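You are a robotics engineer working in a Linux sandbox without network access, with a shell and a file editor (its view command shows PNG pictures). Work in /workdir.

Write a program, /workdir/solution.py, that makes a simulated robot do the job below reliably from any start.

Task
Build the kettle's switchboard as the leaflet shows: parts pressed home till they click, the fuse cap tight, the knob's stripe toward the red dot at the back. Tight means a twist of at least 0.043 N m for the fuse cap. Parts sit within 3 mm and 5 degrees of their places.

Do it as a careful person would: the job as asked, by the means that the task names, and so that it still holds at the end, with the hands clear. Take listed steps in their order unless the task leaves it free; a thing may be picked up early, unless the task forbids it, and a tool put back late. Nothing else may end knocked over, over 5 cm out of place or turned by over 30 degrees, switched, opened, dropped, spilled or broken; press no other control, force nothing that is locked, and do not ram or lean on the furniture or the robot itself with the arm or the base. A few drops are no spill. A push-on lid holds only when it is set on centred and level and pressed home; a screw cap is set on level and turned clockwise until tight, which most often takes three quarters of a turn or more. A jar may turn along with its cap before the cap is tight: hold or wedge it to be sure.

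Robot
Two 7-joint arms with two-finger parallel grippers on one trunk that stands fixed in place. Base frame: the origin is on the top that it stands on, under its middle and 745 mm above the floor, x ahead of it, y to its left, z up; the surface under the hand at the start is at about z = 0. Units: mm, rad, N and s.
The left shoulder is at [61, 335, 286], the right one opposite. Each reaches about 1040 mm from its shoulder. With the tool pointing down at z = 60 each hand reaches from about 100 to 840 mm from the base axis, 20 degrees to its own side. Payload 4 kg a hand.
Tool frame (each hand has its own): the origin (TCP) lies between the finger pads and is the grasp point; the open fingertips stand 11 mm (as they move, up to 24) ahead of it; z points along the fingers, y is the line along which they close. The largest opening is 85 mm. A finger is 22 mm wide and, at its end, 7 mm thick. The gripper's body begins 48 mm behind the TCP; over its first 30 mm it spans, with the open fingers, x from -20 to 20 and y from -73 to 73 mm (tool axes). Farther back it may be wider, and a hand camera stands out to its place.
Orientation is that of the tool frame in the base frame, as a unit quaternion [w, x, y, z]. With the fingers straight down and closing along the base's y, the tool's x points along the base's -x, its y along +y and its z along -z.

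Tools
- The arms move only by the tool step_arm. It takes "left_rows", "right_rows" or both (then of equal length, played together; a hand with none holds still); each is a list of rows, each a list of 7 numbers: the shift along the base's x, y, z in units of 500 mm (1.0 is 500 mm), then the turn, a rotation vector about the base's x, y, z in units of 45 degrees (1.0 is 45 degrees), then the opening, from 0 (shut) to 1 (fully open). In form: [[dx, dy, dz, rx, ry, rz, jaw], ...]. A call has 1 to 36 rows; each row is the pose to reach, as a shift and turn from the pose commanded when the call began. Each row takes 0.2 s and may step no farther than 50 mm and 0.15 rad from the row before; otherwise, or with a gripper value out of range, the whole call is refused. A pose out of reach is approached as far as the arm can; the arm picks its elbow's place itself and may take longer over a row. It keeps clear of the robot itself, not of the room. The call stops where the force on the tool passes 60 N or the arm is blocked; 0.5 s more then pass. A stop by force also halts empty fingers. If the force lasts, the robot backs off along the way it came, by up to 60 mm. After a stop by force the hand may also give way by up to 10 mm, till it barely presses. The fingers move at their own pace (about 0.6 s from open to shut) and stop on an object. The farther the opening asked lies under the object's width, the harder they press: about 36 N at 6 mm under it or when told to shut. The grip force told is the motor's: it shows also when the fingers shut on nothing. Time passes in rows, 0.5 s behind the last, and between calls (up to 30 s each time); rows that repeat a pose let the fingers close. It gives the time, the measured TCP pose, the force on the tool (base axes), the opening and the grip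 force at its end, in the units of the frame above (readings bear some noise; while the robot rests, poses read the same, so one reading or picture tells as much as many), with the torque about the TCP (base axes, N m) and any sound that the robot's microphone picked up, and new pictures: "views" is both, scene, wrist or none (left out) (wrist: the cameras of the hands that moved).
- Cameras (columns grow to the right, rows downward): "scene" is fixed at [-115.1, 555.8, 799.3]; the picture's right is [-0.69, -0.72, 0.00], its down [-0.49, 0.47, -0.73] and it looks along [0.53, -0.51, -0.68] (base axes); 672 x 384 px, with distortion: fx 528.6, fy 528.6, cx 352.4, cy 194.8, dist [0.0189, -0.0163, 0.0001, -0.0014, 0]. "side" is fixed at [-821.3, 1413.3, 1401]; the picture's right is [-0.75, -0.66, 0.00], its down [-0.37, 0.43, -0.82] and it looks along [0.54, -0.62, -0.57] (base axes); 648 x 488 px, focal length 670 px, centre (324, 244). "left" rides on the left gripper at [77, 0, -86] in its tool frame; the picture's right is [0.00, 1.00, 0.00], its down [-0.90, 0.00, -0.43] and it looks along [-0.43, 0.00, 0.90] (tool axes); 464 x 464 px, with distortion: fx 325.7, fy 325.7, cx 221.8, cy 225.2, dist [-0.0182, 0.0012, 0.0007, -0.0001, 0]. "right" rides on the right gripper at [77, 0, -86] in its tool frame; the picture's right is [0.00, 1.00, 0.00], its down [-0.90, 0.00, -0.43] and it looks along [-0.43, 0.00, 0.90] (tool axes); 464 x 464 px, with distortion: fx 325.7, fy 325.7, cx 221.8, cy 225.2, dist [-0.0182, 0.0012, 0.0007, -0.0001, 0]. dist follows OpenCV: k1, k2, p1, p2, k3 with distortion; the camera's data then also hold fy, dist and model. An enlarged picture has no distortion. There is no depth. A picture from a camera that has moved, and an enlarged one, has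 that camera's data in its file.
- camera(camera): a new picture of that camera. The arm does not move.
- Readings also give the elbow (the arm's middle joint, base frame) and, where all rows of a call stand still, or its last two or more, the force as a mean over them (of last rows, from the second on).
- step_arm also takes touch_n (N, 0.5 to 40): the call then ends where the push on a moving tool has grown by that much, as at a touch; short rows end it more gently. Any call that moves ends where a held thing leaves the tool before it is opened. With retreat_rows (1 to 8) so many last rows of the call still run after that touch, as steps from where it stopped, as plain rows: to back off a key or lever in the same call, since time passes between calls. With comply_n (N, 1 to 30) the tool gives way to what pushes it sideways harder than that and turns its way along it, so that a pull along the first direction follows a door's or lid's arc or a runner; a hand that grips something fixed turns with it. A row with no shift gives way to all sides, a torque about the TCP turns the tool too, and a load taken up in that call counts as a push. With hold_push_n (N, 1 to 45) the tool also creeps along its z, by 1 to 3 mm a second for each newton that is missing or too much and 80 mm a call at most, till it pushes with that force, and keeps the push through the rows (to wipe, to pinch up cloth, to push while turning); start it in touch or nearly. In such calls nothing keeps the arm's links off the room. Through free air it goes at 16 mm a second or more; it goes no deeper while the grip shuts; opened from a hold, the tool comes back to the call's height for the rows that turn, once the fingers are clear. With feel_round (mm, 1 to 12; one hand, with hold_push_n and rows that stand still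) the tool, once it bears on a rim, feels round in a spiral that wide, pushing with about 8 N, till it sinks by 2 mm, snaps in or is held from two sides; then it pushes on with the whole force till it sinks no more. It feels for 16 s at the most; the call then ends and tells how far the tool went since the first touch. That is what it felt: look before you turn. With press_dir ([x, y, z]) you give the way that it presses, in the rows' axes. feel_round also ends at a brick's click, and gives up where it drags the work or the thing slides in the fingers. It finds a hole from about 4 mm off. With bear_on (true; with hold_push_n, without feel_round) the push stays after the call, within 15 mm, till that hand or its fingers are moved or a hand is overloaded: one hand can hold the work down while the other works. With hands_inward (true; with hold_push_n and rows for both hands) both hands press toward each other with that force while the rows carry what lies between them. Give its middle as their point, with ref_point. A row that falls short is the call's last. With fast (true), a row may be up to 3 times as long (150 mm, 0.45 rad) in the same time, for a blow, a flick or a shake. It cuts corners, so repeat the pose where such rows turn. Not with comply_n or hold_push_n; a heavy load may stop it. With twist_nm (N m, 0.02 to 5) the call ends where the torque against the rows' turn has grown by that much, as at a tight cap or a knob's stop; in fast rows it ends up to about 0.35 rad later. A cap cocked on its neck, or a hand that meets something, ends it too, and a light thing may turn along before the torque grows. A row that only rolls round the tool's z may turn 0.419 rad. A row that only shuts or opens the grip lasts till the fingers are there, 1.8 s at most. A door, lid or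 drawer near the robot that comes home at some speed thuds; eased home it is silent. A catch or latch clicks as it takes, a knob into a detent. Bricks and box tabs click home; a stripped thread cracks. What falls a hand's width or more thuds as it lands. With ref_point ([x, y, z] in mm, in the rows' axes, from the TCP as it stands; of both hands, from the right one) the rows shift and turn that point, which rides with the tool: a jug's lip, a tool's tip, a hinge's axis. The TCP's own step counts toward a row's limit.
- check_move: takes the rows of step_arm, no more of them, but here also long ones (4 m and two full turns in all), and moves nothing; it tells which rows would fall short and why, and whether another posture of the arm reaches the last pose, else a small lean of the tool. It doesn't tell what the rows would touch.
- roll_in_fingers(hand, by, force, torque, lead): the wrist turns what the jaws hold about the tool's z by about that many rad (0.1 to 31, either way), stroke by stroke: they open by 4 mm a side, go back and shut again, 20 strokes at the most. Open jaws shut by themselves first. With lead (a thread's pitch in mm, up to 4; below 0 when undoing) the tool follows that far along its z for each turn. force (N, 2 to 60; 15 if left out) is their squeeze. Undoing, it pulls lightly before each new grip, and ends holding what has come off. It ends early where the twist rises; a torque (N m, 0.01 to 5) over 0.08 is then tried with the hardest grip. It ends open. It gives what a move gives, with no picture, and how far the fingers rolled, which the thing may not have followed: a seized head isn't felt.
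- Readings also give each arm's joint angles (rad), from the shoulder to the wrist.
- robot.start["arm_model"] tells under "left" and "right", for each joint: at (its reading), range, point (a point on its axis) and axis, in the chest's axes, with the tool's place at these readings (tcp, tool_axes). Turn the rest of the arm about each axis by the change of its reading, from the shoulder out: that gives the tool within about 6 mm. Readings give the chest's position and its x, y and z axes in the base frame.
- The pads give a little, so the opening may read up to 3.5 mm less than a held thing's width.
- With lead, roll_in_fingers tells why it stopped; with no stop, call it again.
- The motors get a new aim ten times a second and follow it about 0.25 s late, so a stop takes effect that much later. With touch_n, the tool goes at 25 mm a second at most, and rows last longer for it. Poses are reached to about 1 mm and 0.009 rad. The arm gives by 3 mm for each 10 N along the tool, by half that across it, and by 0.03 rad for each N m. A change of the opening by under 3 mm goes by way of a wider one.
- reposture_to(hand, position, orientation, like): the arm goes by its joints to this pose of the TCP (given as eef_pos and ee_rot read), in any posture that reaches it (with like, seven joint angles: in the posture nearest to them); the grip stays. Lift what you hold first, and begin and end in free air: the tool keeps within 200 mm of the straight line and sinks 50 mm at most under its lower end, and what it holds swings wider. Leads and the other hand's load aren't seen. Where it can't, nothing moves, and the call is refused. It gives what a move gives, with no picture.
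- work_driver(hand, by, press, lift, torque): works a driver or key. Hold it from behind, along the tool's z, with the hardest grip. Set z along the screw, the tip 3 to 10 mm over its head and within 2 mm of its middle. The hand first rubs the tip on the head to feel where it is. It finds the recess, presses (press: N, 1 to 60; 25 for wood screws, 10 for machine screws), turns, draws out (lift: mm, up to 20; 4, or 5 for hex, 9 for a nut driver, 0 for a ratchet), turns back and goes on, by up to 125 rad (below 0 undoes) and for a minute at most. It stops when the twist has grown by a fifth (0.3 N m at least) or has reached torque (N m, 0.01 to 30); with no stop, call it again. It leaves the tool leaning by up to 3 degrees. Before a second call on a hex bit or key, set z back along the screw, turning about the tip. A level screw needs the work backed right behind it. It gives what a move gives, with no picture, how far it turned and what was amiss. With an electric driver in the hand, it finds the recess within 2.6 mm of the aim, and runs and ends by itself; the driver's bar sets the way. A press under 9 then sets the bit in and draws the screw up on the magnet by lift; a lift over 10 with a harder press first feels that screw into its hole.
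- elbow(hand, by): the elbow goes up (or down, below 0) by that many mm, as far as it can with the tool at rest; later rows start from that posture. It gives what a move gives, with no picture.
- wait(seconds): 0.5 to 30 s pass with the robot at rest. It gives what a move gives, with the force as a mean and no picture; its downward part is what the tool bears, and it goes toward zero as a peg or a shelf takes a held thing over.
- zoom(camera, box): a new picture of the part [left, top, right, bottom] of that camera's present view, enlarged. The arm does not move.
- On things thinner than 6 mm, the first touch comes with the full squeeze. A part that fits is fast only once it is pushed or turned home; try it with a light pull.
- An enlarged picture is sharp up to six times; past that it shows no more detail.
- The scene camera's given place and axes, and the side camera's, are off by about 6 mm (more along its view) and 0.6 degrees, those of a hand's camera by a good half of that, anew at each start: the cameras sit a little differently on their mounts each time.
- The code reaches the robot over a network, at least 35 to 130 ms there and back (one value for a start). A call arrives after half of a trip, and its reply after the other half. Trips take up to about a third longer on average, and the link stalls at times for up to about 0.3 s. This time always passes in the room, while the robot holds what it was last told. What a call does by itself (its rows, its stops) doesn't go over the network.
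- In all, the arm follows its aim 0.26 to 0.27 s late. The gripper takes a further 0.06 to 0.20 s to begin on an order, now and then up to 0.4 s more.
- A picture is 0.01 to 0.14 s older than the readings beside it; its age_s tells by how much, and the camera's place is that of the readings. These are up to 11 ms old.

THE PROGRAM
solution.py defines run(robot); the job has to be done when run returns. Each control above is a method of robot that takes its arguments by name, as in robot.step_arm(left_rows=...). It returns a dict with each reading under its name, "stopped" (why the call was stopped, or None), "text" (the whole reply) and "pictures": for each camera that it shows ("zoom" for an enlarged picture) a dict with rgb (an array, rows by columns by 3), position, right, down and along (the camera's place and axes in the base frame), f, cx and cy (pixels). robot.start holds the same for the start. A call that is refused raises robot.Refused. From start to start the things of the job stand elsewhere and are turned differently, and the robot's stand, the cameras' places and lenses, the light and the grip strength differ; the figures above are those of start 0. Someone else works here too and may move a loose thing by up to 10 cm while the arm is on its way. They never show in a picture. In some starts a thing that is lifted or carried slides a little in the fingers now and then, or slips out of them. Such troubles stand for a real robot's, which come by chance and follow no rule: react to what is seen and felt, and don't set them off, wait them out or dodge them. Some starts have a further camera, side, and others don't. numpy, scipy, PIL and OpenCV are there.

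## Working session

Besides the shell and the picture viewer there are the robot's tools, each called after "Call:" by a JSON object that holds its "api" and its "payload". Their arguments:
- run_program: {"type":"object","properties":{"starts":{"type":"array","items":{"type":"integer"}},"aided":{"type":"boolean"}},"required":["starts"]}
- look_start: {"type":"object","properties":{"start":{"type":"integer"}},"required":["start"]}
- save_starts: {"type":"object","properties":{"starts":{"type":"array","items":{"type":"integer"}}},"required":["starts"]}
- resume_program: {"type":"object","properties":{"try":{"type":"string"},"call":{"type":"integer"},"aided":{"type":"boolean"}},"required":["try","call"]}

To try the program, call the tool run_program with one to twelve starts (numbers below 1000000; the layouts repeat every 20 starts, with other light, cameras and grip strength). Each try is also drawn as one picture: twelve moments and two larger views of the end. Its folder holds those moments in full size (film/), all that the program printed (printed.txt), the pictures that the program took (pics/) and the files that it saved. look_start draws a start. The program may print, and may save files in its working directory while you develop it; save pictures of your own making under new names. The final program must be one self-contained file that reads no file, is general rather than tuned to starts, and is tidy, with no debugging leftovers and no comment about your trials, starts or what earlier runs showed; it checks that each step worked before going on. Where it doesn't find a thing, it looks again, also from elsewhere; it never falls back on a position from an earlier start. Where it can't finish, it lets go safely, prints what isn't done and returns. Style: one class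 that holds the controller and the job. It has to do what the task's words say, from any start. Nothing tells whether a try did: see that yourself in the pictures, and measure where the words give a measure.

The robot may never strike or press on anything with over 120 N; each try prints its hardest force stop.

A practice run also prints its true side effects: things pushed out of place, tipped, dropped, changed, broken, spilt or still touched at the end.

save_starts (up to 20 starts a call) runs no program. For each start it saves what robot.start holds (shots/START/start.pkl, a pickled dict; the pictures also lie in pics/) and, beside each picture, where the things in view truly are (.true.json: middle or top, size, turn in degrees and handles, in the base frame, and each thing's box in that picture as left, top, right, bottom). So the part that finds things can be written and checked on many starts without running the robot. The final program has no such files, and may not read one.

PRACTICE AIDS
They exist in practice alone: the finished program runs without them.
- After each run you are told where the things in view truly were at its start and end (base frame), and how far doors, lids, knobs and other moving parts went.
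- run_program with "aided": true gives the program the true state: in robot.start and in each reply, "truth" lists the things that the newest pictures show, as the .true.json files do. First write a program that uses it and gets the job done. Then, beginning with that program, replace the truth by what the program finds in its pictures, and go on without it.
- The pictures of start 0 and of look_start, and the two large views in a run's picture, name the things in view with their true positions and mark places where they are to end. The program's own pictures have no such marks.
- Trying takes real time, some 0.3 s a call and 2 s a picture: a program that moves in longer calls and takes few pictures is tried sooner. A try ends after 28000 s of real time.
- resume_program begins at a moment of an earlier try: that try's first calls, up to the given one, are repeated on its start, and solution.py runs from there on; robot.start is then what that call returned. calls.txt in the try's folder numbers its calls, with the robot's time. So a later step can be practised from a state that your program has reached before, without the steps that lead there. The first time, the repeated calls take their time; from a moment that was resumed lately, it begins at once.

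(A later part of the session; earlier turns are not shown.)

```bash
cd /workdir && cat src/d_arm.py src/e_grasps.py
```

```text
# ---------------------------------------------------------------- arm kinematics

HANDS = ("left", "right")
DOWN = pose(np.diag([-1.0, 1.0, -1.0]))
CAMERA_PLACE = np.array([77.0, 0.0, -86.0])
CAMERA_IN_TOOL = pose(np.array([[0, 1, 0], [-0.9027, 0, -0.4303], [-0.4303, 0, 0.9027]]).T, CAMERA_PLACE)
ELBOW_UP = np.array([0.0, 0.5, 0.0, 1.7, 0.0, 0.9, 0.0])


def other_hand(hand):
    return HANDS[1 - HANDS.index(hand)]


def make_arm(model, chest):
    return SimpleNamespace(at=np.array(model["at"]), limits=np.array(model["range"]).T,
                           points=apply(chest, model["point"]), axes=unit(np.array(model["axis"]) @ chest[:3, :3].T),
                           tool=chest @ pose(np.array(model["tool_axes"]).T, model["tcp"]))


def forward(arm, Q):
    """Joint places, joint axes and tool poses for rows of joint angles."""
    R, t = np.tile(np.eye(3), (len(Q), 1, 1)), np.zeros((len(Q), 3))
    places, axes = [], []
    for point, axis, angle in zip(arm.points, arm.axes, (Q - arm.at).T):
        places.append(R @ point + t)
        axes.append(R @ axis)
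        K = np.cross(np.eye(3), axis)
        R = R @ (np.eye(3) + np.sin(angle)[:, None, None] * K + (1 - np.cos(angle))[:, None, None] * (K @ K))
        t = places[-1] - R @ point
    tools = np.tile(np.eye(4), (len(Q), 1, 1))
    tools[:, :3, :3], tools[:, :3, 3] = R @ arm.tool[:3, :3], R @ arm.tool[:3, 3] + t
    return np.stack(places, 1), np.stack(axes, 1), tools


def discomfort(arm, Q):
    """A cost, with its slope, for joints near their ends and for an elbow that leans aside."""
    room = np.array([0.5, 0.4, 0.5, 0.12, 0.5, 0.35, 0.5])
    over = (np.maximum(0, Q - arm.limits[1] + room) - np.maximum(0, arm.limits[0] + room - Q)) / room
    lean = np.array([0.02, 0, 0.3, 0, 0.03, 0, 0.02])
    return (over ** 2 + lean * Q ** 2).sum(1), 2 * (over / room + lean * Q)


def solve_joints(arm, targets, Q, rounds=30):
    """Joint angles for the tool poses, starting from Q, and which of the poses were reached."""
    Q = np.array(Q, float)
    for left in range(rounds, -1, -1):
        places, axes, tools = forward(arm, Q)
        error = np.c_[(targets[:, :3, 3] - tools[:, :3, 3]) / 300,
                      Rotation.from_matrix(targets[:, :3, :3] @ tools[:, :3, :3].transpose(0, 2, 1)).as_rotvec()]
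        if not left:
            return Q, np.linalg.norm(error, axis=1) < 0.006
        J = np.concatenate([np.cross(axes, tools[:, None, :3, 3] - places) / 300, axes], 2)
        back = J @ np.linalg.inv(J.transpose(0, 2, 1) @ J + 1e-3 * np.eye(6))
        ease = -np.clip(0.15 * discomfort(arm, Q)[1], -0.25, 0.25) * (left > 4)
        step = ease + np.einsum("nij,nj->ni", back, error - np.einsum("nij,ni->nj", J, ease))
        step /= np.maximum(1, np.abs(step).max(1, keepdims=True) / 0.5)
        Q = np.clip(Q + step, arm.limits[0] + 0.02, arm.limits[1] - 0.02)


def seed_postures(arm, target):
    """Elbow-up postures that face the target's wrist, with several twists of elbow and wrist."""
    reach = target[:3, 3] - 300 * target[:3, 2] - arm.points[1]
    facing = np.arctan2(reach[1], reach[0]) * np.sign(arm.axes[0, 2])
    seeds = [ELBOW_UP + (facing + swing, 0, swing * 1.3, 0, wrist, bend, roll)
             for swing, wrist, bend in ((0, 0, 0), (0, 0, -1.7), (0.7, 1.3, 0), (-0.7, -1.3, 0), (0, 1.3, -1.7), (0, -1.3, -1.7))
             for roll in (-1.6, 1.6)]
    return np.clip(seeds, *arm.limits)


def best_postures(arm, targets):
    """For each tool pose the postures that reach it with their discomfort, the easiest first."""
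    seeds = np.array([seed_postures(arm, T) for T in targets])
    Q, reached = solve_joints(arm, np.repeat(np.array(targets), seeds.shape[1], 0), seeds.reshape(-1, 7))
    cost = np.where(reached, discomfort(arm, Q)[0], np.inf).reshape(seeds.shape[:2])
    return [[(c[i], q[i]) for i in np.argsort(c) if np.isfinite(c[i])] for c, q in zip(cost, Q.reshape(seeds.shape))]


def glide(A, B, roll_turns=0, stride=45.0):
    """Tool poses from A to B, a row apart: the tool leans over directly and rolls about itself on the way."""
    lean = np.cross(A[:3, 2], B[:3, 2])
    lean = unit(lean) * np.radians(angle_between(A[:3, 2], B[:3, 2]))
    rest = (twist([*lean, 0, 0, 0]) @ A)[:3, :3].T @ B[:3, :3]
    roll = np.arctan2(rest[1, 0], rest[0, 0]) + 2 * np.pi * roll_turns
    way = B[:3, 3] - A[:3, 3]
    count = int(max(np.linalg.norm(way) / stride, np.hypot(np.linalg.norm(lean), roll) / 0.14)) + 1
    return [pose((twist([*lean * t, 0, 0, 0]) @ A @ turn(EZ, np.degrees(roll) * t))[:3, :3], A[:3, 3] + way * t)
            for t in np.arange(1, count + 1) / count]


def through(poses, roll_turns=0, stride=45.0):
    """Rows along the poses; the extra turns are made on the leg that turns most."""
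    legs = [(A, B) for A, B in zip(poses, poses[1:]) if max(gap(A, B)) > 0.01] or [(poses[0], poses[-1])]
    widest = np.argmax([gap(A, B)[1] for A, B in legs])
    return [T for i, (A, B) in enumerate(legs) for T in glide(A, B, roll_turns * (i == widest), stride)]


def track(arm, path, q):
    """The joint angles along a path that begins near the posture q, or None where the arm cannot follow."""
    Q = [q]
    for T in path:
        found, reached = solve_joints(arm, T[None], Q[-1][None], 7)
        if not reached[0] or np.abs(found[0] - Q[-1]).max() > 0.6:
            return None
        Q.append(found[0])
    return np.array(Q[1:])


def alike(arm, first, second):
    """Whether two postures hold the elbow and the wrist in much the same way."""
    elbows = forward(arm, np.array([first, second]))[0][:, 3]
    return np.linalg.norm(elbows[0] - elbows[1]) < 160 and np.abs(first - second)[4:].max() < 1.2


def raised(T, level):
    return shift(z=max(0.0, level - T[2, 3])) @ T


def detour(A, B):
    """A pose half way between two, drawn in to where the arms have most room."""
    path = glide(A, B, stride=10)
    T = path[len(path) // 2].copy()
    T[0, 3] = 330
    return T


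def upright_tool(x, y, z, yaw=180.0, lean=0.0):
    return shift(x, y, z) @ turn(EZ, yaw) @ turn(EY, lean) @ DOWN


def camera_over(x, y, z, yaw=180.0, lean=0.0):
    """The tool pose that puts its camera at this place."""
    return upright_tool(x, y, z, yaw, lean) @ shift(*-CAMERA_PLACE)


PARKED = {"left": upright_tool(330, 450, 300), "right": upright_tool(330, -450, 300)}
STATIONS = [(hand, camera_over(x, side * y - 20, 430, lean=lean)) for hand, side in zip(HANDS, (1, -1))
            for x, y, lean in ((430, 400, 25), (430, 140, 25), (300, 140, 0), (300, 400, 0))]
FURTHER_STATIONS = [(hand, camera_over(x, side * y - 20, 400, 180 + side * yaw, lean)) for hand, side in zip(HANDS, (1, -1))
                    for x, y, yaw, lean in ((500, 480, 0, 35), (480, 280, -50, 25), (380, 0, -70, 15), (230, 0, 0, 20),
                                            (260, 230, 0, 10), (250, 560, 0, 15))]


# ---------------------------------------------------------------- the robot as spheres (x, y, z, radius) among solids

def tip_depth(opening):
    return float(np.interp(opening, (0, 10, 25, 40, 50, 60, 70, 85), (24.2, 24.4, 23.9, 22.5, 21, 18.9, 16.4, 11)))


def chain(a, b, radius, count):
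    return np.c_[np.linspace(a, b, count), np.full(count, float(radius))]


PALM = np.array([(0, -18, -70, 21), (0, 18, -70, 21), (0, -26, -88, 22), (0, 26, -88, 22), (-20, 0, -106, 22),
                 (20, 0, -106, 22), (0, 0, -118, 41), (0, 0, -150, 43), (0, 0, -190, 46), (0, 0, -230, 46),
                 (0, 0, -270, 50), (0, 0, -305, 55), (-46, -10, -98, 16), (-46, 10, -98, 16), (-46, -10, -118, 16),
                 (-46, 10, -118, 16), (83, 0, -102, 24), (55, 0, -116, 12), (62, -25, -160, 24), (62, 25, -160, 24)], float)
MAST = np.vstack([chain((0, 0, 15), (0, 0, 75), 47, 3), chain((55, 0, 105), (-100, 0, 105), 32, 6),
                  chain((0, 0, 130), (-170, 0, 780), 24, 18), [(-140, 0, 880, 90)]])


def hand_spheres(opening):
    y, z = opening / 2, tip_depth(opening)
    crank = 0.8 * (1 - opening / 85) - 0.12
    knuckle, link = np.array([0, y + 25.7, z - 51]), np.array([0, 30.6 + 31.7 * np.cos(crank), -83.5 + 31.7 * np.sin(crank)])
    finger = [chain((x, y + 3.3, z - 3.3), (x, y + 3.3, z - 34), 3.3, 6) for x in (-7.7, 0, 7.7)]
    finger += [chain((x, y + 1, z - 1), (x, y + 5.6, z - 1), 1, 2) for x in (-10, 10)]
    finger += [chain((x, y + 8, z - 10), (x, y + 8, z - 34), 4.5, 4) for x in (-3.5, 3.5)]
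    for x in (-8, 8):
        finger += [chain((x, y + 8, z - 43), knuckle + (x, 0, 0), 7, 3), chain(knuckle + (x, 0, -8), link + (x, 0, 0), 8, 5),
                   chain((1.5 * x, y + 7, z - 46), (1.5 * x, 13, -77), 7.5, 4)[:3]]
    finger = np.vstack(finger)
    return np.vstack([finger, finger * (1, -1, 1, 1), PALM])


def carried(tools, spheres):
    """The spheres as each of the poses carries them."""
    tools = np.asarray(tools)
    centres = spheres[:, :3] @ np.swapaxes(tools[..., :3, :3], -1, -2) + tools[..., None, :3, 3]
    return np.concatenate([centres, np.broadcast_to(spheres[:, 3:], centres.shape[:-1] + (1,))], -1)


def link_spheres(arm, Q):
    """Upper arm and forearm for rows of joint angles."""
    places = forward(arm, np.atleast_2d(Q))[0]
    centres = np.concatenate([np.linspace(places[:, 1], places[:, 3], 8, axis=1),
                              np.linspace(places[:, 3], places[:, 5], 6, axis=1)[:, 1:]], 1)
    radii = np.array([60, 58, 54, 52, 50, 50, 56, 60, 54, 48, 46, 46, 52.0])
    return np.concatenate([centres, np.broadcast_to(radii[:, None], centres.shape[:2] + (1,))], -1)


def arm_spheres(arm, posture, tool):
    return np.vstack([link_spheres(arm, posture)[0], carried(tool, np.vstack([PALM, chain((0, -30, -20), (0, 30, -20), 45, 2)]))])


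def column_spheres(arm):
    x, y = arm.points[0, :2]
    return np.vstack([chain((x, y, 10), (x, y, 220), 48, 8), [(x, y, 286, 62)]])


def clearance(spheres, solids=(), others=None):
    """For each set of spheres the least gap to the solids (planes, corners) and to other spheres."""
    spheres = np.asarray(spheres, np.float32)
    flat = spheres.reshape(-1, 4)
    low, high = flat[:, :3] - flat[:, 3:] - 40, flat[:, :3] + flat[:, 3:] + 40
    gaps = np.full(len(flat), 40, np.float32)
    for planes, corners in solids:
        near = np.flatnonzero(((high > corners.min(0)) & (low < corners.max(0))).all(1))
        gaps[near] = np.minimum(gaps[near], (flat[near, :3] @ planes[:, :3].T + planes[:, 3]).max(1) - flat[near, 3])
    if others is not None:
        for x, y, z, radius in others[((others[:, :3] + others[:, 3:] > low.min(0))
                                       & (others[:, :3] - others[:, 3:] < high.max(0))).all(1)].astype(np.float32):
            gaps = np.minimum(gaps, np.sqrt((flat[:, 0] - x) ** 2 + (flat[:, 1] - y) ** 2 + (flat[:, 2] - z) ** 2) - flat[:, 3] - radius)
    return gaps.reshape(spheres.shape[:-1]).min(-1)


def solid(points, T=np.eye(4)):
    corners = apply(T, points)
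    return planes_of(corners).astype(np.float32), corners
# ---------------------------------------------------------------- ways to hold a part

BACK_OFF, LEAST_ROOM, STEEPEST, SPARE = 45.0, 1.2, 70.0, 7.0


def slant(tool):
    """How far a tool leans from straight down, in degrees."""
    return 180 - tilt(tool)


def holds_for(part, T):
    """For each direction from which the fingers can take a part at T: tool poses in the part's axes and their costs."""
    low, high = part.band
    lying = part.is_round and 30 < tilt(T) < 150
    offsets = np.array([*itertools.product((40,) if part is FRAME else (0, -7, 7), np.arange(4, 20, 1.5))])
    for azimuth in np.arange(0, 360, 30 if part.is_round else 90) + lying * np.degrees(np.arctan2(T[2, 1], T[2, 0])):
        width, breadth = part.shape.size[:2] if azimuth % 180 else part.shape.size[1::-1]
        half = 2.5 if part.is_round else breadth / 2 - 0.5
        face = np.array([(x, 0, z) for x in np.arange(-half, half + 0.1) for z in np.arange(low + 0.5, high) - (low + high) / 2])
        for lean in (0,) if part is FRAME else range(-180, 180, 15):
            direction = turn(EY, lean) @ DOWN
            centred = turn(EZ, azimuth) @ shift(z=(low + high) / 2) @ direction
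            if width > 70 or slant(T @ centred) > STEEPEST:
                continue
            x, _, z = (face @ direction[:3, :3]).T
            slides, tips = offsets[:, 0], z.min() - 0.5 + offsets[:, 1]
            covered = ((np.abs(x - slides[:, None]) <= 11) & (z < tips[:, None] - 1)).sum(1)
            costs = np.where(covered > 12, -0.5 * np.log(covered / 200 + 1e-6), np.inf) + 0.015 * np.abs(slides - slides[0])
            yield SimpleNamespace(width=width, costs=costs, tools=np.array(
                [centred @ shift(slide, 0, tip - tip_depth(width)) for slide, tip in zip(slides, tips)]))


def working_spheres(width, spare=SPARE):
    """The hand, both shut on a thing and opened a little, with more of a margin around its body."""
    spheres = np.vstack([hand_spheres(width), hand_spheres(width + spare)[:-len(PALM)]])
    spheres[:, 3] += np.clip(-spheres[:, 2] / 14, 0, 7)
    return spheres


def cramp(tools, spheres, solids, others):
    """A cost for each tool pose by how little room the hand has there and on its way out."""
    room = clearance(carried(tools, spheres), solids, others)
    fine = room > LEAST_ROOM
    if fine.any():
        way_out = tools[fine, None] @ np.array([shift(z=-BACK_OFF * share) for share in (0.3, 0.6, 1)])
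        room[fine] = np.minimum(room[fine], clearance(carried(way_out, spheres), solids, others).min(1))
    return np.where(room > LEAST_ROOM, 1 / (np.abs(room) + 1), np.inf)


def steps_to_upright(T):
    return int(tilt(T) > 45) + int(tilt(T) > 112)


def set_on(part, spot, turned):
    """The pose of a part that rests, turned so, on a spot."""
    corners = part.shape.corners @ turned[:3, :3].T
    return pose(turned[:3, :3], spot - [*(turned[:2, :3] @ part.shape.middle), corners[:, 2].min()])


def righting_tools(part, T):
    """The two poses, half way between level and upright, in which a hand would take a lying part to stand it up."""
    middle, yaw = apply(T, part.shape.middle), np.degrees(np.arctan2(T[1, 2], T[0, 2]))
    return np.array([upright_tool(*middle + 22 * unit(T[:3, 2] + EZ), yaw, 45) @ turn(EZ, roll) for roll in (0, 180)])


def resting_places(part, T, spots):
    """Poses in which a part that lies at T can be set down for a new grip, with what the detour costs."""
    ups = [EX, -EX] + [EY, -EY] * (not part.is_round) + [EZ] * (part.stand is None)
    if part.is_round:
        ups[:2] = unit(ring(2, 0, sides=12) @ turn(EZ, -np.degrees(np.arctan2(T[2, 1], T[2, 0])))[:3, :3])
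    for (rank, spot), up, yaw in itertools.product(enumerate(spots), ups, range(0, 360, 45)):
        place = set_on(part, spot, turn(EZ, yaw) @ leaning(up, EZ))
        steps = steps_to_upright(place)
        if up @ T[2, :3] > -0.3 or steps == 0:
            awkward = steps * 0.5 * abs(place[0, 2]) + 0.3 * abs(up[1]) * (part.stand is None and not part.is_round)
            yield place, 1.5 * (1 + steps) + 4 * (steps >= steps_to_upright(T)) + 0.15 * rank + awkward
```

```bash
cd /workdir && cat src/y1_control.py src/y2_search.py
```

```text
# ---------------------------------------------------------------- the controller and the job

class Builder:
    """Drives the two arms and builds the switchboard."""

    def __init__(self, robot):
        self.robot, self.reply = robot, robot.start
        chest = pose(np.array(robot.start["chest axes"]).T, robot.start["chest position"])
        self.arms = {hand: make_arm(robot.start["arm_model"][hand], chest) for hand in HANDS}
        self.lenses = {hand: robot.start["pictures"][hand] for hand in HANDS}
        self.aim = {hand: self.measured(hand) for hand in HANDS}
        self.opening = dict.fromkeys(HANDS, 85.0)
        self.mount = dict.fromkeys(HANDS, CAMERA_IN_TOOL)
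        self.held = None
        self.board = self.case = self.leaflet = None
        self.mat, self.loose, self.last_seen = {}, {}, {}
        self.built, self.sounds, self.failures = [], [], []
        self.parked_spheres = {hand: arm_spheres(arm, best_postures(arm, [PARKED[hand]])[0][0][1], PARKED[hand])
                               for hand, arm in self.arms.items()}

    # ------------------------------------------------------------ readings and plain moves

    def order(self, control, **arguments):
        """Call one of the robot's controls; True when it ran to its end."""
        self.reply = getattr(self.robot, control)(**arguments)
        for line in re.findall(r"heard: (.*)", self.reply["text"]):
            self.sounds += re.findall(r"snap|click|pop|crack|thud", line)
        return not self.reply["stopped"] and "out of reach" not in self.reply["text"]

    def measured(self, hand):
        w, x, y, z = self.reply[hand + "_ee_rot"]
        return pose(Rotation.from_quat([x, y, z, w]).as_matrix(), self.reply[hand + "_eef_pos"])

    def joints(self, hand):
        return np.array(self.reply[hand + "_joint angles"], float)

    def width(self, hand):
        return float(self.reply[hand + "_width"])

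    def follow(self, hand, path, **options):
        """Play the tool poses as rows; True when they ran to their end."""
        for first in range(0, len(path), 20):
            start, leg = self.aim[hand], path[first:first + 20]
            rows = [[*(T[:3, 3] - start[:3, 3]) / 500, *rotvec(T @ inverse(start)) / (np.pi / 4), self.opening[hand] / 85]
                    for T in leg]
            arrived = self.order("step_arm", **{hand + "_rows": np.array(rows).tolist()}, **options)
            self.aim[hand] = self.reckon(hand, [start, *leg], arrived)
            if not arrived:
                return False
        return True

    def reckon(self, hand, path, arrived):
        """The pose that the arm now tends to: the rows' end, mended a little by the reading, which scatters around it."""
        now = self.measured(hand)
        if not arrived:
            on_line = "row's line" in self.reply["text"]
            return min(through(path, stride=0.25), key=lambda T: sum(gap(T, now))) if on_line else now
        if np.linalg.norm(self.reply[hand + "_force"]) > 2.5:
            return path[-1]
        trust = 0.25 if 0.1 < gap(path[-2], path[-1])[0] < 16 else 0.0
        return pose(now[:3, :3], path[-1][:3, 3] + trust * (now - path[-1])[:3, 3])

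    def move(self, hand, goal, stride=45.0, rest=0, **options):
        return self.follow(hand, glide(self.aim[hand], goal, stride=stride) + [goal] * rest, **options)

    def grip(self, hand, opening):
        self.opening[hand] = float(np.clip(opening, 0, 85))
        return self.follow(hand, [self.aim[hand]])

    def swing(self, hand, goal, posture):
        x, y, z, w = Rotation.from_matrix(goal[:3, :3]).as_quat().tolist()
        arrived = self.order("reposture_to", hand=hand, position=goal[:3, 3].tolist(), orientation=[w, x, y, z],
                             like=posture.tolist())
        self.aim[hand] = goal if arrived else self.measured(hand)
        return arrived

    # ------------------------------------------------------------ getting about

    def things(self, but=()):
        """Everything that stands on the table, by name: its shape and pose."""
        things = {name: (PARTS[name].shape, T) for name, T in self.loose.items() if name not in but}
        things.update({name: (PARTS[name].shape, self.case @ PARTS[name].seat) for name in self.built})
        return {**things, "board": (BOARD, self.board), "case": (CASE, self.case), "leaflet": (LEAFLET, self.leaflet)}

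    def obstacles(self, but=()):
        if self.board is None:
            return [solid(points) for points in UNSEEN_ROOM]
        return [solid(LEAFLET_ROOM, self.leaflet), *[solid(points, self.board) for points in ROOM],
                *[solid(points, T) for shape, T in self.things(but).values() for points, _ in shape.solids]]

    def bystander(self, hand):
        """The other arm, as it stands."""
        other = other_hand(hand)
        return arm_spheres(self.arms[other], self.joints(other), self.measured(other))

    def trunk_spheres(self):
        return np.vstack([MAST, *map(column_spheres, self.arms.values())])

    def tool_spheres(self, hand):
        """The hand with what it holds, in the tool's axes."""
        spheres = hand_spheres(max(self.opening[hand], min(self.width(hand), 85)))
        if self.held and self.held.hand == hand:
            points = apply(self.held.T, self.held.part.shape.points[::5])
            spheres = np.vstack([spheres, np.c_[points, np.zeros(len(points))]])
        return spheres

    def room_for_links(self, hand, Q, solids, bystander):
        links = link_spheres(self.arms[hand], Q)
        others = np.vstack([MAST, column_spheres(self.arms[other_hand(hand)]), bystander])
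        return np.minimum(clearance(links[:, 2:], solids, others),
                          clearance(links[:, -3:], (), column_spheres(self.arms[hand])))

    def find_way(self, hand, goal, posture):
        """A clear way to a pose: rows, then a swing of the joints where rows would strain the arm, then rows again."""
        start, now, arm = self.aim[hand], self.joints(hand), self.arms[hand]
        solids, bystander = self.obstacles(), self.bystander(hand)
        spheres, others = self.tool_spheres(hand), np.vstack([self.trunk_spheres(), bystander])

        def room(tools, Q=None):
            if Q is None:
                return clearance(carried(tools, spheres), solids, others)
            return self.room_for_links(hand, Q, solids, bystander)

        def is_clear(tools, Q=None, margin=14):
            ends = room([start, goal], None if Q is None else np.array([now, posture]))
            away = np.linalg.norm(np.array(tools)[:, None, :3, 3] - [start[:3, 3], goal[:3, 3]], axis=2)
            return (room(tools, Q) > np.minimum(margin, (ends + 0.15 * np.maximum(0, away - 30)).min(1)) - 1).all()

        strain = discomfort(arm, np.array([now, posture]))[0]
        levels = [0, *(z for z in (130, 170, 230, 300, 380, 440) if z > min(start[2, 3], goal[2, 3]))]
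        for level, middle in itertools.product(levels, (False, True)):
            A, B = raised(start, level), raised(goal, level)
            corners = [start, A, *([detour(A, B)] if middle else []), B, goal]
            for turns in (0, -1, 1) if gap(start, goal)[1] > 70 and not middle else (0,):
                path = through(corners, turns)
                Q = track(arm, path, now) if is_clear(through(corners, turns, 15)) else None
                if (Q is not None and alike(arm, Q[-1], posture) and is_clear(path, Q)
                        and discomfort(arm, Q)[0].max() < strain.max() + 0.4):
                    return path, None, []
            if middle or min(A[2, 3], B[2, 3]) < 125:
                continue
            up, down = through([start, A]), through([B, goal])
            rising, sinking = track(arm, up, now), track(arm, through([goal, B]), posture)
            if rising is not None and sinking is not None and is_clear(up + down):
                Q = np.linspace(rising[-1], sinking[-1], 30)
                tools = forward(arm, Q)[2]
                stray = np.linalg.norm(tools[:, :3, 3] - np.linspace(A[:3, 3], B[:3, 3], 30), axis=1).max()
                direct = stray < 170 and tools[:, 2, 3].min() > min(A[2, 3], B[2, 3]) - 40
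                if (direct or level >= 380) and is_clear(tools, margin=25) and is_clear(tools, Q, 20):
                    return up if level > start[2, 3] else [], (B, sinking[-1]), down if level > goal[2, 3] else []
        return None

    def travel(self, hand, goal, posture=None):
        """Bring the hand to a pose; True when it got there."""
        postures = [q for _, q in best_postures(self.arms[hand], [goal])[0][:1]] if posture is None else [posture]
        way = self.find_way(hand, goal, postures[0]) if postures else None
        if way is None:
            return False
        before, swing, after = way
        try:
            return self.follow(hand, before) and (not swing or self.swing(hand, *swing)) and self.follow(hand, after)
        except self.robot.Refused:
            return False

    def is_parked(self, hand):
        return gap(self.aim[hand], PARKED[hand])[0] < 10

    def park(self, hand):
        return self.is_parked(hand) or self.travel(hand, PARKED[hand])

    def go(self, hand, goal, posture=None):
        """Travel once the other arm is out of the way."""
        self.park(other_hand(hand))
        return self.travel(hand, goal, posture)

    # ------------------------------------------------------------ looking

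    def look(self, hand, point=None, size=None):
        """A picture by the hand's camera: all that it sees, or so many mm around a point."""
        lens = self.lenses[hand]
        full = np.array(lens["rgb"].shape[1::-1])
        box = [0, 0, *full]
        if point is not None:
            local = apply(inverse(self.measured(hand) @ self.mount[hand]), point)
            depth = max(local[2], 30)
            half = np.clip(size / 2 * lens["f"] / depth, full.min() / 12 + 1, full.min() / 2)
            middle = np.clip((lens["cx"], lens["cy"]) + lens["f"] * local[:2] / depth, half, full - half)
            box = [*np.round(middle - half), *np.minimum(np.round(middle - half) + round(2 * half), full)]
        picture = self.robot.zoom(camera=hand, box=[int(side) for side in box])["pictures"]["zoom"]
        view = make_view(picture, hand, self.measured(hand)[:3, 3], self.mount[hand])
        fingers = hand_spheres(min(self.width(hand), 85))
        mask_robot(view, np.vstack([carried(view.tool, fingers[fingers[:, 2] > -95]), self.trunk_spheres(),
                                    self.bystander(hand)]), -0.6 if self.held else 2.5)
        if self.mat.get(hand) is not None:
            read_shades(view, self.mat[hand])
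        return view


    # ------------------------------------------------------------ finding the workplace and the parts

    def survey(self):
        for hand in HANDS:
            self.move(hand, raised(self.aim[hand], 330))
        for hand in HANDS * 2:
            self.park(hand)
        views = self.find_workplace()
        self.calibrate_cameras()
        for view in views:
            view.T = view.tool @ self.mount[view.hand]
        self.board = best_fit(BOARD, around(self.board, 4), views, (8, 5, 3, 2, 1.5), LEVEL)[0]
        self.leaflet = best_fit(LEAFLET, around(self.leaflet, 4), views, (8, 5, 3, 2, 1.5), LEVEL)[0]
        self.last_seen[FRAME.name] = self.board @ FRAME_REST
        self.locate_frame(views)

    def find_workplace(self):
        """Find the board, the case and the leaflet; gives the views that show them."""
        views = []
        for pair in ((1, 5), (2, 6), (0, 4), (3, 7)):
            views += [self.look(hand) for hand, station in (STATIONS[i] for i in pair) if self.go(hand, station)]
            for view in views:
                if self.mat.get(view.hand) is None:
                    self.mat[view.hand] = mat_colour(view)
            if any(self.mat.get(hand) is None for hand in HANDS):
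                continue
            for view in views:
                read_shades(view, self.mat[view.hand])
            mat = np.vstack([on_level(view, np.argwhere(FITS[COLOURS.index("mat")][view.shade] > 0.7)[::20, ::-1], BOARD_TOP)
                             for view in views])
            x, y, _ = np.percentile(mat, (2, 98), 0).mean(0)
            board, board_support = find_level(BOARD, shift(x, y, BOARD_TOP) @ turn(EZ, -90), (50, 90, 15), views)
            case, case_support = find_level(CASE, board @ shift(0, 40, CASE_TOP - BOARD_TOP), (110, 110, 20), views)
            if min(board_support, case_support) > 0.25:
                self.leaflet = find_level(LEAFLET, board @ shift(90, 175, -BOARD_TOP), (70, 200, 10), views)[0]
                self.board, self.case = board, case
                return views
        raise RuntimeError("the case on its board is not to be seen")

    def calibrate_cameras(self):
        """Learn how the cameras sit on the hands by looking at the case from far and near."""
        for _ in range(3):
            x, y, _ = self.case[:3, 3]
            views = []
            for hand, side, far in (("right", -1, STATIONS[5][1]), ("left", 1, STATIONS[1][1])):
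                if self.go(hand, far):
                    views.append(self.look(hand, self.case[:3, 3], 340))
                for near in (camera_over(x + 60, y, 290), camera_over(x, y - side * 80, 270, 90 * side)):
                    if any(self.go(hand, shift(-back) @ near) for back in (0, 40, 80)):
                        views.append(self.look(hand))
            mounts, case, hands = calibrate(views, self.mount, self.case)
            for view in views:
                view.T = view.tool @ mounts[view.hand]
            agreeing = [view.hand for view in views if edge_support(CASE, case, [view], 1.0)[0] > 0.4]
            if all(min(hands.count(hand), agreeing.count(hand)) >= 2 for hand in HANDS) and len(agreeing) >= len(hands):
                self.mount, self.case = mounts, case
                return
            self.find_case()
        raise RuntimeError("the cameras do not agree on where the case is")

    def find_case(self):
        """Look for the case afresh, from high up."""
        shape, views = assembly(self.built), []
        for hand, station in (STATIONS[i] for i in (1, 5, 6, 2)):
            if self.go(hand, station):
                views.append(self.look(hand))
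                case, support = find_level(shape, self.case, (110, 110, 30), views)
                if support > 0.45:
                    self.case = case
                    return
        raise RuntimeError("the case is not to be seen")

    def missing(self):
        return [name for name in PARTS if name not in self.loose and name not in self.built]

    def forget(self, name):
        if name in self.loose:
            self.last_seen[name] = self.loose.pop(name)

    def search(self, part):
        """Look for a part, first where it last was and then all over the table; other parts are noted on the way."""
        rounds = [STATIONS, FURTHER_STATIONS]
        if part.name in self.last_seen:
            place = self.last_seen[part.name][:2, 3]
            rounds.insert(0, sorted(STATIONS, key=lambda station: np.linalg.norm(station[1][:2, 3] - (40, 0) - place))[:2])
        close_views = []
        for stations in rounds:
            wide_views = [self.scan(hand, part, close_views) for hand, station in stations if self.go(hand, station)]
            if FRAME.name in self.missing():
                self.locate_frame(wide_views)
            self.name_spots(close_views)
            if part.name in self.loose:
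                return
        raise RuntimeError(f"the {part.name} is not to be seen")

    def scan(self, hand, wanted, close_views):
        """Look around from here, and closely at whatever is not accounted for; gives the wide view."""
        if self.opening[hand] < 85:
            self.grip(hand, 85)
        wide = self.look(hand)
        explain(wide, self.things(but=self.loose), 4)
        for name, T in list(self.loose.items()):
            colour, area = colour_scores(PARTS[name].shape, T[None], [wide], 300)
            if area[0] > 250 and colour[0] < -0.3 * area[0]:
                self.forget(name)
        for part in map(PARTS.get, self.missing()):
            if part.stand is not None:
                self.check_places(hand, wide, part, [self.board @ part.stand])
        if wanted.name in self.last_seen and wanted.name not in self.loose:
            heights = np.arange(0, wanted.entry - 2, 4)
            self.check_places(hand, wide, wanted, [shift(z=height) @ self.case @ wanted.seat for height in heights])
        explain(wide, self.things(), 4)
        for spot in find_spots(wide, self.board):
            earlier = [view for view in close_views if view.clear and np.linalg.norm(view.aim - spot.point) < 20]
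            if len(earlier) < (3 if spot.whole else 1):
                view = self.look(hand, spot.point, max(90, spot.size + 30))
                view.aim, view.clear = spot.point, spot.whole
                close_views.append(view)
        return wide

    def check_places(self, hand, wide, part, places):
        """Note a part if it stands in one of these poses, which lie close together."""
        scene = surroundings(self.things())
        corners = apply(places[0], part.shape.corners)
        if in_sight(wide, corners[corners[:, 2] > corners[:, 2].max() - 12], scene.screens).all():
            views = [self.look(hand, apply(places[0], part.shape.middle), max(90, 1.3 * part.shape.size.max()))]
            found = best_of(judge(part, fit_pose(part.shape, T, views, (2.5, 1.5, 1, 0.7), LEVEL, scene.screens), views, scene)
                            for T in places)
            if found.plausible and np.linalg.norm((found.T - places[0])[:2, 3]) < 3:
                self.loose[part.name] = found.T

    def locate_frame(self, views):
        things = self.things()
        for view in views:
            explain(view, things, 0)
        place = self.last_seen[FRAME.name]
        found = find_frame(shift(*place[:3, 3]) @ turn(EZ, np.degrees(np.arctan2(place[1, 0], place[0, 0]))), views, surroundings(things))
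        if found.support > 0.4:
            self.loose[FRAME.name] = found.T

    def name_spots(self, views):
        """Recognise missing parts in close views; each one found makes its neighbours easier to make out."""
        found = True
        while found and set(self.missing()) - {FRAME.name}:
            things = self.things()
            spots = []
            for view in views:
                explain(view, things)
                spots += [spot for spot in find_spots(view, self.board) if spot.whole or np.linalg.norm(spot.point - view.aim) < 35]
            found = identify([name for name in self.missing() if name != FRAME.name], spots, surroundings(things))
            self.loose.update({name: fit.T for name, fit in found.items()})

    def look_at_part(self, hand, part, T):
        """Fit a part close up near the pose where it should be."""
        scene = surroundings(self.things(but=[part.name]))
        views = [self.look(hand, apply(T, part.shape.middle), 1.3 * part.shape.size.max() + 40)]
        found = refine(part, T, views, scene)
        if found.support < 0.55:
            steps = [(keep, 30, (size, size, size), (size, size, size / 3)) for keep, size in ((1, 5), (8, 4), (6, 2), (3, 1))]
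            guesses = climb(part.shape, T[None], views, steps, lambda poses: poses, 200)
            found = best_of([found, *(refine(part, guess, views, scene) for guess in guesses)])
        other = found if part is FRAME else best_lookalike(found, views, scene)
        return other if other.score > 1.03 * found.score else found
```

```bash
cd /workdir && cat src/y3_plan.py dev2/log.py dev2/d2.py
```

```text
    # ------------------------------------------------------------ choosing a hand and a grip

    def free_spots(self, part, near):
        """A few flat places with room around them, within easy reach and not far from a point."""
        heights = height_map(self.things(but=[part.name]))
        spots = np.array([(x, y, 0.0) for x in range(200, 500, 12) for y in range(-400, 360, 12)])
        levels = height_under(heights, spots[:, None] + ring(66, 0, sides=12))
        spots[:, 2] = levels[:, 0]
        tall = [(planes, corners) for planes, corners in self.obstacles(but=[part.name]) if corners[:, 2].max() > BOARD_TOP + 1]
        room = clearance(np.c_[spots + 10 * EZ, np.full(len(spots), 35)][:, None], tall)
        merit = room - 0.03 * np.linalg.norm(spots - near, axis=1) - 0.3 * np.maximum(0, spots[:, 0] - self.leaflet[0, 3] + 130)
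        chosen = []
        for i in np.argsort(-merit):
            if len(chosen) < 3 and room[i] > 3 and np.ptp(levels[i]) < 1 and all(np.linalg.norm(spots[i] - spot) > 90 for spot in chosen):
                chosen.append(spots[i])
        return chosen

    def destinations(self, part, T, solids):
        """Where a part that lies at T may be taken: its seat, or a place for a new grip."""
        for seat in seats(part):
            yield SimpleNamespace(T=shift(z=part.release) @ self.case @ seat, seat=seat, cost=0, weight=2.5,
                                  steepest=20 if part.stand is None else 50)
        room_to_right = {}
        for place, cost in () if part is FRAME else resting_places(part, T, self.free_spots(part, T[:3, 3])):
            tools = righting_tools(part, place)
            key = (*np.round(tools[0, :2, 3] / 30), *np.round(place[:3, 2], 1))
            if key not in room_to_right:
                room_to_right[key] = tilt(place) < 45 or clearance(carried(tools, PALM), solids, self.trunk_spheres()).max() > 22
            if room_to_right[key]:
                yield SimpleNamespace(T=shift(z=0.6) @ place, seat=None, cost=cost, weight=0.6, steepest=STEEPEST)

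    def reach(self, hand, tool, solids):
        """The easiest posture in which an arm works at a tool pose and backs off from it, and its cost."""
        arm, bystander = self.arms[hand], self.parked_spheres[other_hand(hand)]
        if clearance(carried(np.array([tool, tool @ shift(z=-BACK_OFF)]), PALM), (), bystander).min() > 20:
            for cost, posture in best_postures(arm, [tool])[0][:6:2]:
                Q = track(arm, [shift(z=20) @ tool, tool @ shift(z=-BACK_OFF)], posture)
                if Q is not None and self.room_for_links(hand, np.vstack([posture, Q]), solids, bystander).min() > 12:
                    return Q[-1], cost
        return None, np.inf

    def plan(self, part):
        """The hand, the grip and the destination that bring a loose part on at the least cost."""
        T, solids, trunk = self.loose[part.name], self.obstacles(but=[part.name]), self.trunk_spheres()
        destinations, options, postures = list(self.destinations(part, T, solids)), [], {}
        for hold in holds_for(part, T):
            hold.spheres = working_spheres(hold.width)
            hold.costs += cramp(T @ hold.tools, hold.spheres, solids, trunk) + 0.6 * (slant(T @ hold.tools[0]) / 45) ** 2
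            for goal in destinations if np.isfinite(hold.costs).any() else ():
                lean = slant(goal.T @ hold.tools[0])
                if lean < goal.steepest:
                    options.append((hold.costs.min() + goal.cost + goal.weight * (lean / 45) ** 2, hold, goal))

        def posture_for(hand, tool):
            key = (hand, *np.round(tool[:3, :3] * 20).flat, *np.round(tool[:3, 3] / 12))
            if key not in postures:
                postures[key] = self.reach(hand, tool, solids)
            return postures[key]

        best = SimpleNamespace(cost=np.inf)
        for least, hold, goal in sorted(options, key=lambda option: option[0]):
            if least > best.cost - 0.3:
                break
            costs = least - hold.costs.min() + hold.costs + cramp(goal.T @ hold.tools, hold.spheres, solids, trunk)
            grasp = hold.tools[costs.argmin()]
            for hand in HANDS:
                cost = costs.min() + 0.1 * self.is_parked(hand) + 1.5 * sum(
                    failed == hand and np.less(gap(tool, T @ grasp), (40, 25)).all() for failed, tool in self.failures)
                ends = []
                for tool in (T @ grasp, goal.T @ grasp):
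                    if cost < best.cost:
                        ends.append(posture_for(hand, tool))
                        cost += ends[-1][1]
                if cost < best.cost:
                    cost += 0.04 * np.abs(ends[0][0] - ends[1][0]).sum()
                if cost < best.cost:
                    best = SimpleNamespace(cost=cost, part=part, hand=hand, grasp=grasp, width=hold.width, goal=goal,
                                           first_posture=ends[0][0], second_posture=ends[1][0])
        if np.isinf(best.cost):
            self.forget(part.name)
            raise RuntimeError("no hand can get at it")
        best.spare = next((spare for spare in (18, 14, 10) if cramp((T @ best.grasp)[None], working_spheres(best.width, spare + 4),
                                                                   solids, trunk)[0] < np.inf), SPARE)
        return best

import time as _time, pickle as _pickle, sys as _sys
_f=open('log.txt','w'); _t0=_time.time(); _views=[]
def note(*a):
    _f.write(' '.join(map(str,a))+'\n'); _f.flush()
np.set_printoptions(precision=2,suppress=True,linewidth=200)
_order=Builder.order
def _logged(self,control,**a):
    c0=_time.process_time(); cpu=c0-getattr(self,'_cpu',c0)
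    f=_sys._getframe(1); names=[]
    while f and len(names)<6: names.append(f.f_code.co_name); f=f.f_back
    who='<'.join([n for n in names if n not in('follow','move','<genexpr>','<module>','run')][:2])
    try: ok=_order(self,control,**a)
    except Exception as e:
        note('REFUSED',control,who,str(e)[:300]); raise
    r=self.reply; self._n=getattr(self,'_n',0)+1
    h=a.get('hand') or a.get('camera') or ('left' if 'left_rows' in a else 'right')
    extra={k:v for k,v in a.items() if k not in('left_rows','right_rows','hand','camera','position','orientation','like')}
    rows=len(a.get(h+'_rows',[]))
    txt=' | '.join(l for l in r['text'].split('\n') if l and not l.startswith(('left_','right_','chest','time_s','head pan')) and 'joints allow' not in l) if control!='zoom' else ''
    if control=='zoom': note(f"#{self._n} t={r['time_s']} cpu={cpu:.1f} zoom {h} v{len(_views)} {who}")
    else: note(f"#{self._n} t={r['time_s']} cpu={cpu:.1f} {control[:4]} {h} {rows} {who} {extra or ''} p={r[h+'_eef_pos']} F={r[h+'_force']} M={r[h+'_torque']} w={r[h+'_width']} q={np.round(r[h+'_joint angles'],1).tolist()} {txt[:260]}")
    self._cpu=_time.process_time()
    return ok
def _depth():
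    n=0; f=_sys._getframe()
    while f: n+=1; f=f.f_back
    return n-1
Builder.order=_logged
_look=Builder.look
class _Tap:
    def __init__(self,robot): self._r=robot; self.last=None
    def __getattr__(self,n): return getattr(self._r,n)
    def zoom(self,**a):
        self.last=self._r.zoom(**a); return self.last
_init=Builder.__init__
def _init2(self,robot): _init(self,_Tap(robot))
Builder.__init__=_init2
def _looked(self,hand,point=None,size=None):
    c0=_time.process_time(); cpu=c0-getattr(self,'_cpu',c0)
    v=_look(self,hand,point,size); self._n=getattr(self,'_n',0)+1
    p=dict(self.robot.last['pictures']['zoom']); self.truth=self.robot.last.get('truth')
    note(f"#{self._n} cpu={cpu:.1f} zoom {hand} v{len(_views)} {_sys._getframe(1).f_code.co_name} {point if point is None else np.round(point)} {size}"); self._cpu=_time.process_time()
    _views.append(dict(pic=p,hand=hand,tcp=self.measured(hand)[:3,3],mount=self.mount[hand],truth=self.truth,point=point,size=size,who=_sys._getframe(1).f_code.co_name,
        depth=np.minimum(v.robot_depth,6e4).astype(np.uint16)[::2,::2].copy(),width=self.width(hand),time=self.reply['time_s'],n=self._n,case=self.case,loose=dict(self.loose),built=list(self.built),held=self.held and (self.held.part.name,self.held.T)))
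    v.number=len(_views)-1
    return v
Builder.look=_looked
def dump():
    import zlib
    open('views.pkl','wb').write(_pickle.dumps(_views)); note('real',round(_time.time()-_t0))
_print=print
def print(*a):
    note('PRINT',*a); _print(*a)
def _wrap(name,show):
    f=getattr(Builder,name)
    def g(self,*a,**k):
        r=f(self,*a,**k)
        try: note('>>',name,show(self,r,*a,**k))
        except Exception as e: note('>>',name,'?',repr(e))
        return r
    setattr(Builder,name,g)
def _p(T): return f"{np.round(T[:3,3],1).tolist()} tilt {tilt(T):.1f} yaw {np.degrees(np.arctan2(T[1,0],T[0,0])):.1f}"
def _t(T): return f"{np.round(T[:3,3],2).tolist()} r{np.round(np.degrees(rotvec(T)),1).tolist()}"
_wrap('survey',lambda b,r: f"board {_p(b.board)} case {_p(b.case)} leaflet {_p(b.leaflet)}")
_wrap('search',lambda b,r,part: part.name+' '+'; '.join(f"{n} {_p(T)}" for n,T in b.loose.items()))
_wrap('plan',lambda b,r,part: f"{part.name} {r.hand} cost {r.cost:.2f} w {r.width:.0f} spare {r.spare} grasp {_t(r.grasp@DOWN)} slant {slant(b.loose[part.name]@r.grasp):.0f} {'seat' if r.goal.seat is not None else 'rest'} {_p(r.goal.T)}")
_wrap('look_at_part',lambda b,r,h,part,T: f"{part.name} sup {r.support:.2f} col {r.colour:.2f} {_p(r.T)} moved {np.round(gap(r.T,T),1)}")
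_wrap('sight_held',lambda b,r,v: f"{_t(DOWN@b.held.T)} sure {b.held.sure} at {_p(b.measured(b.held.hand)@b.held.T)}")
_wrap('sight_case',lambda b,r,v: f"{r} {np.round(b.case[:3,3],2)} {np.degrees(np.arctan2(b.case[1,0],b.case[0,0])):.2f}")
_wrap('fit',lambda b,r,part: f"========== {part.name} done")
_wrap('confirm',lambda b,r,h,part: f"{r} sup {b.last_fit.support:.2f} col {b.last_fit.colour:.2f} {_p(inverse(b.case@part.seat)@b.last_fit.T)}")
_reckon=Builder.reckon
def _reck(self,hand,path,arrived):
    r=_reckon(self,hand,path,arrived); M=self.measured(hand); A=path[-1] if arrived else r
    _f.seek(_f.tell()-1); note(f" e={np.round(M[:3,3]-A[:3,3],1).tolist()}"); return r
Builder.reckon=_reck
class _Enough(Exception): pass
_advance=Builder.advance
def _adv(self,part,heard):
    if self.reply['time_s']>LIMIT or len(self.failures)>6: raise _Enough()
    self._tries=getattr(self,'_tries',{}); self._tries[part.name]=self._tries.get(part.name,0)+1
    if self._tries[part.name]>5: raise _Enough()
    return _advance(self,part,heard)
Builder.advance=_adv
LIMIT=1100
def run(robot):
    try: Builder(robot).build()
    except _Enough: print('dev limit')
    except BaseException:
        import traceback; note(traceback.format_exc()); raise
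    finally: dump()
```

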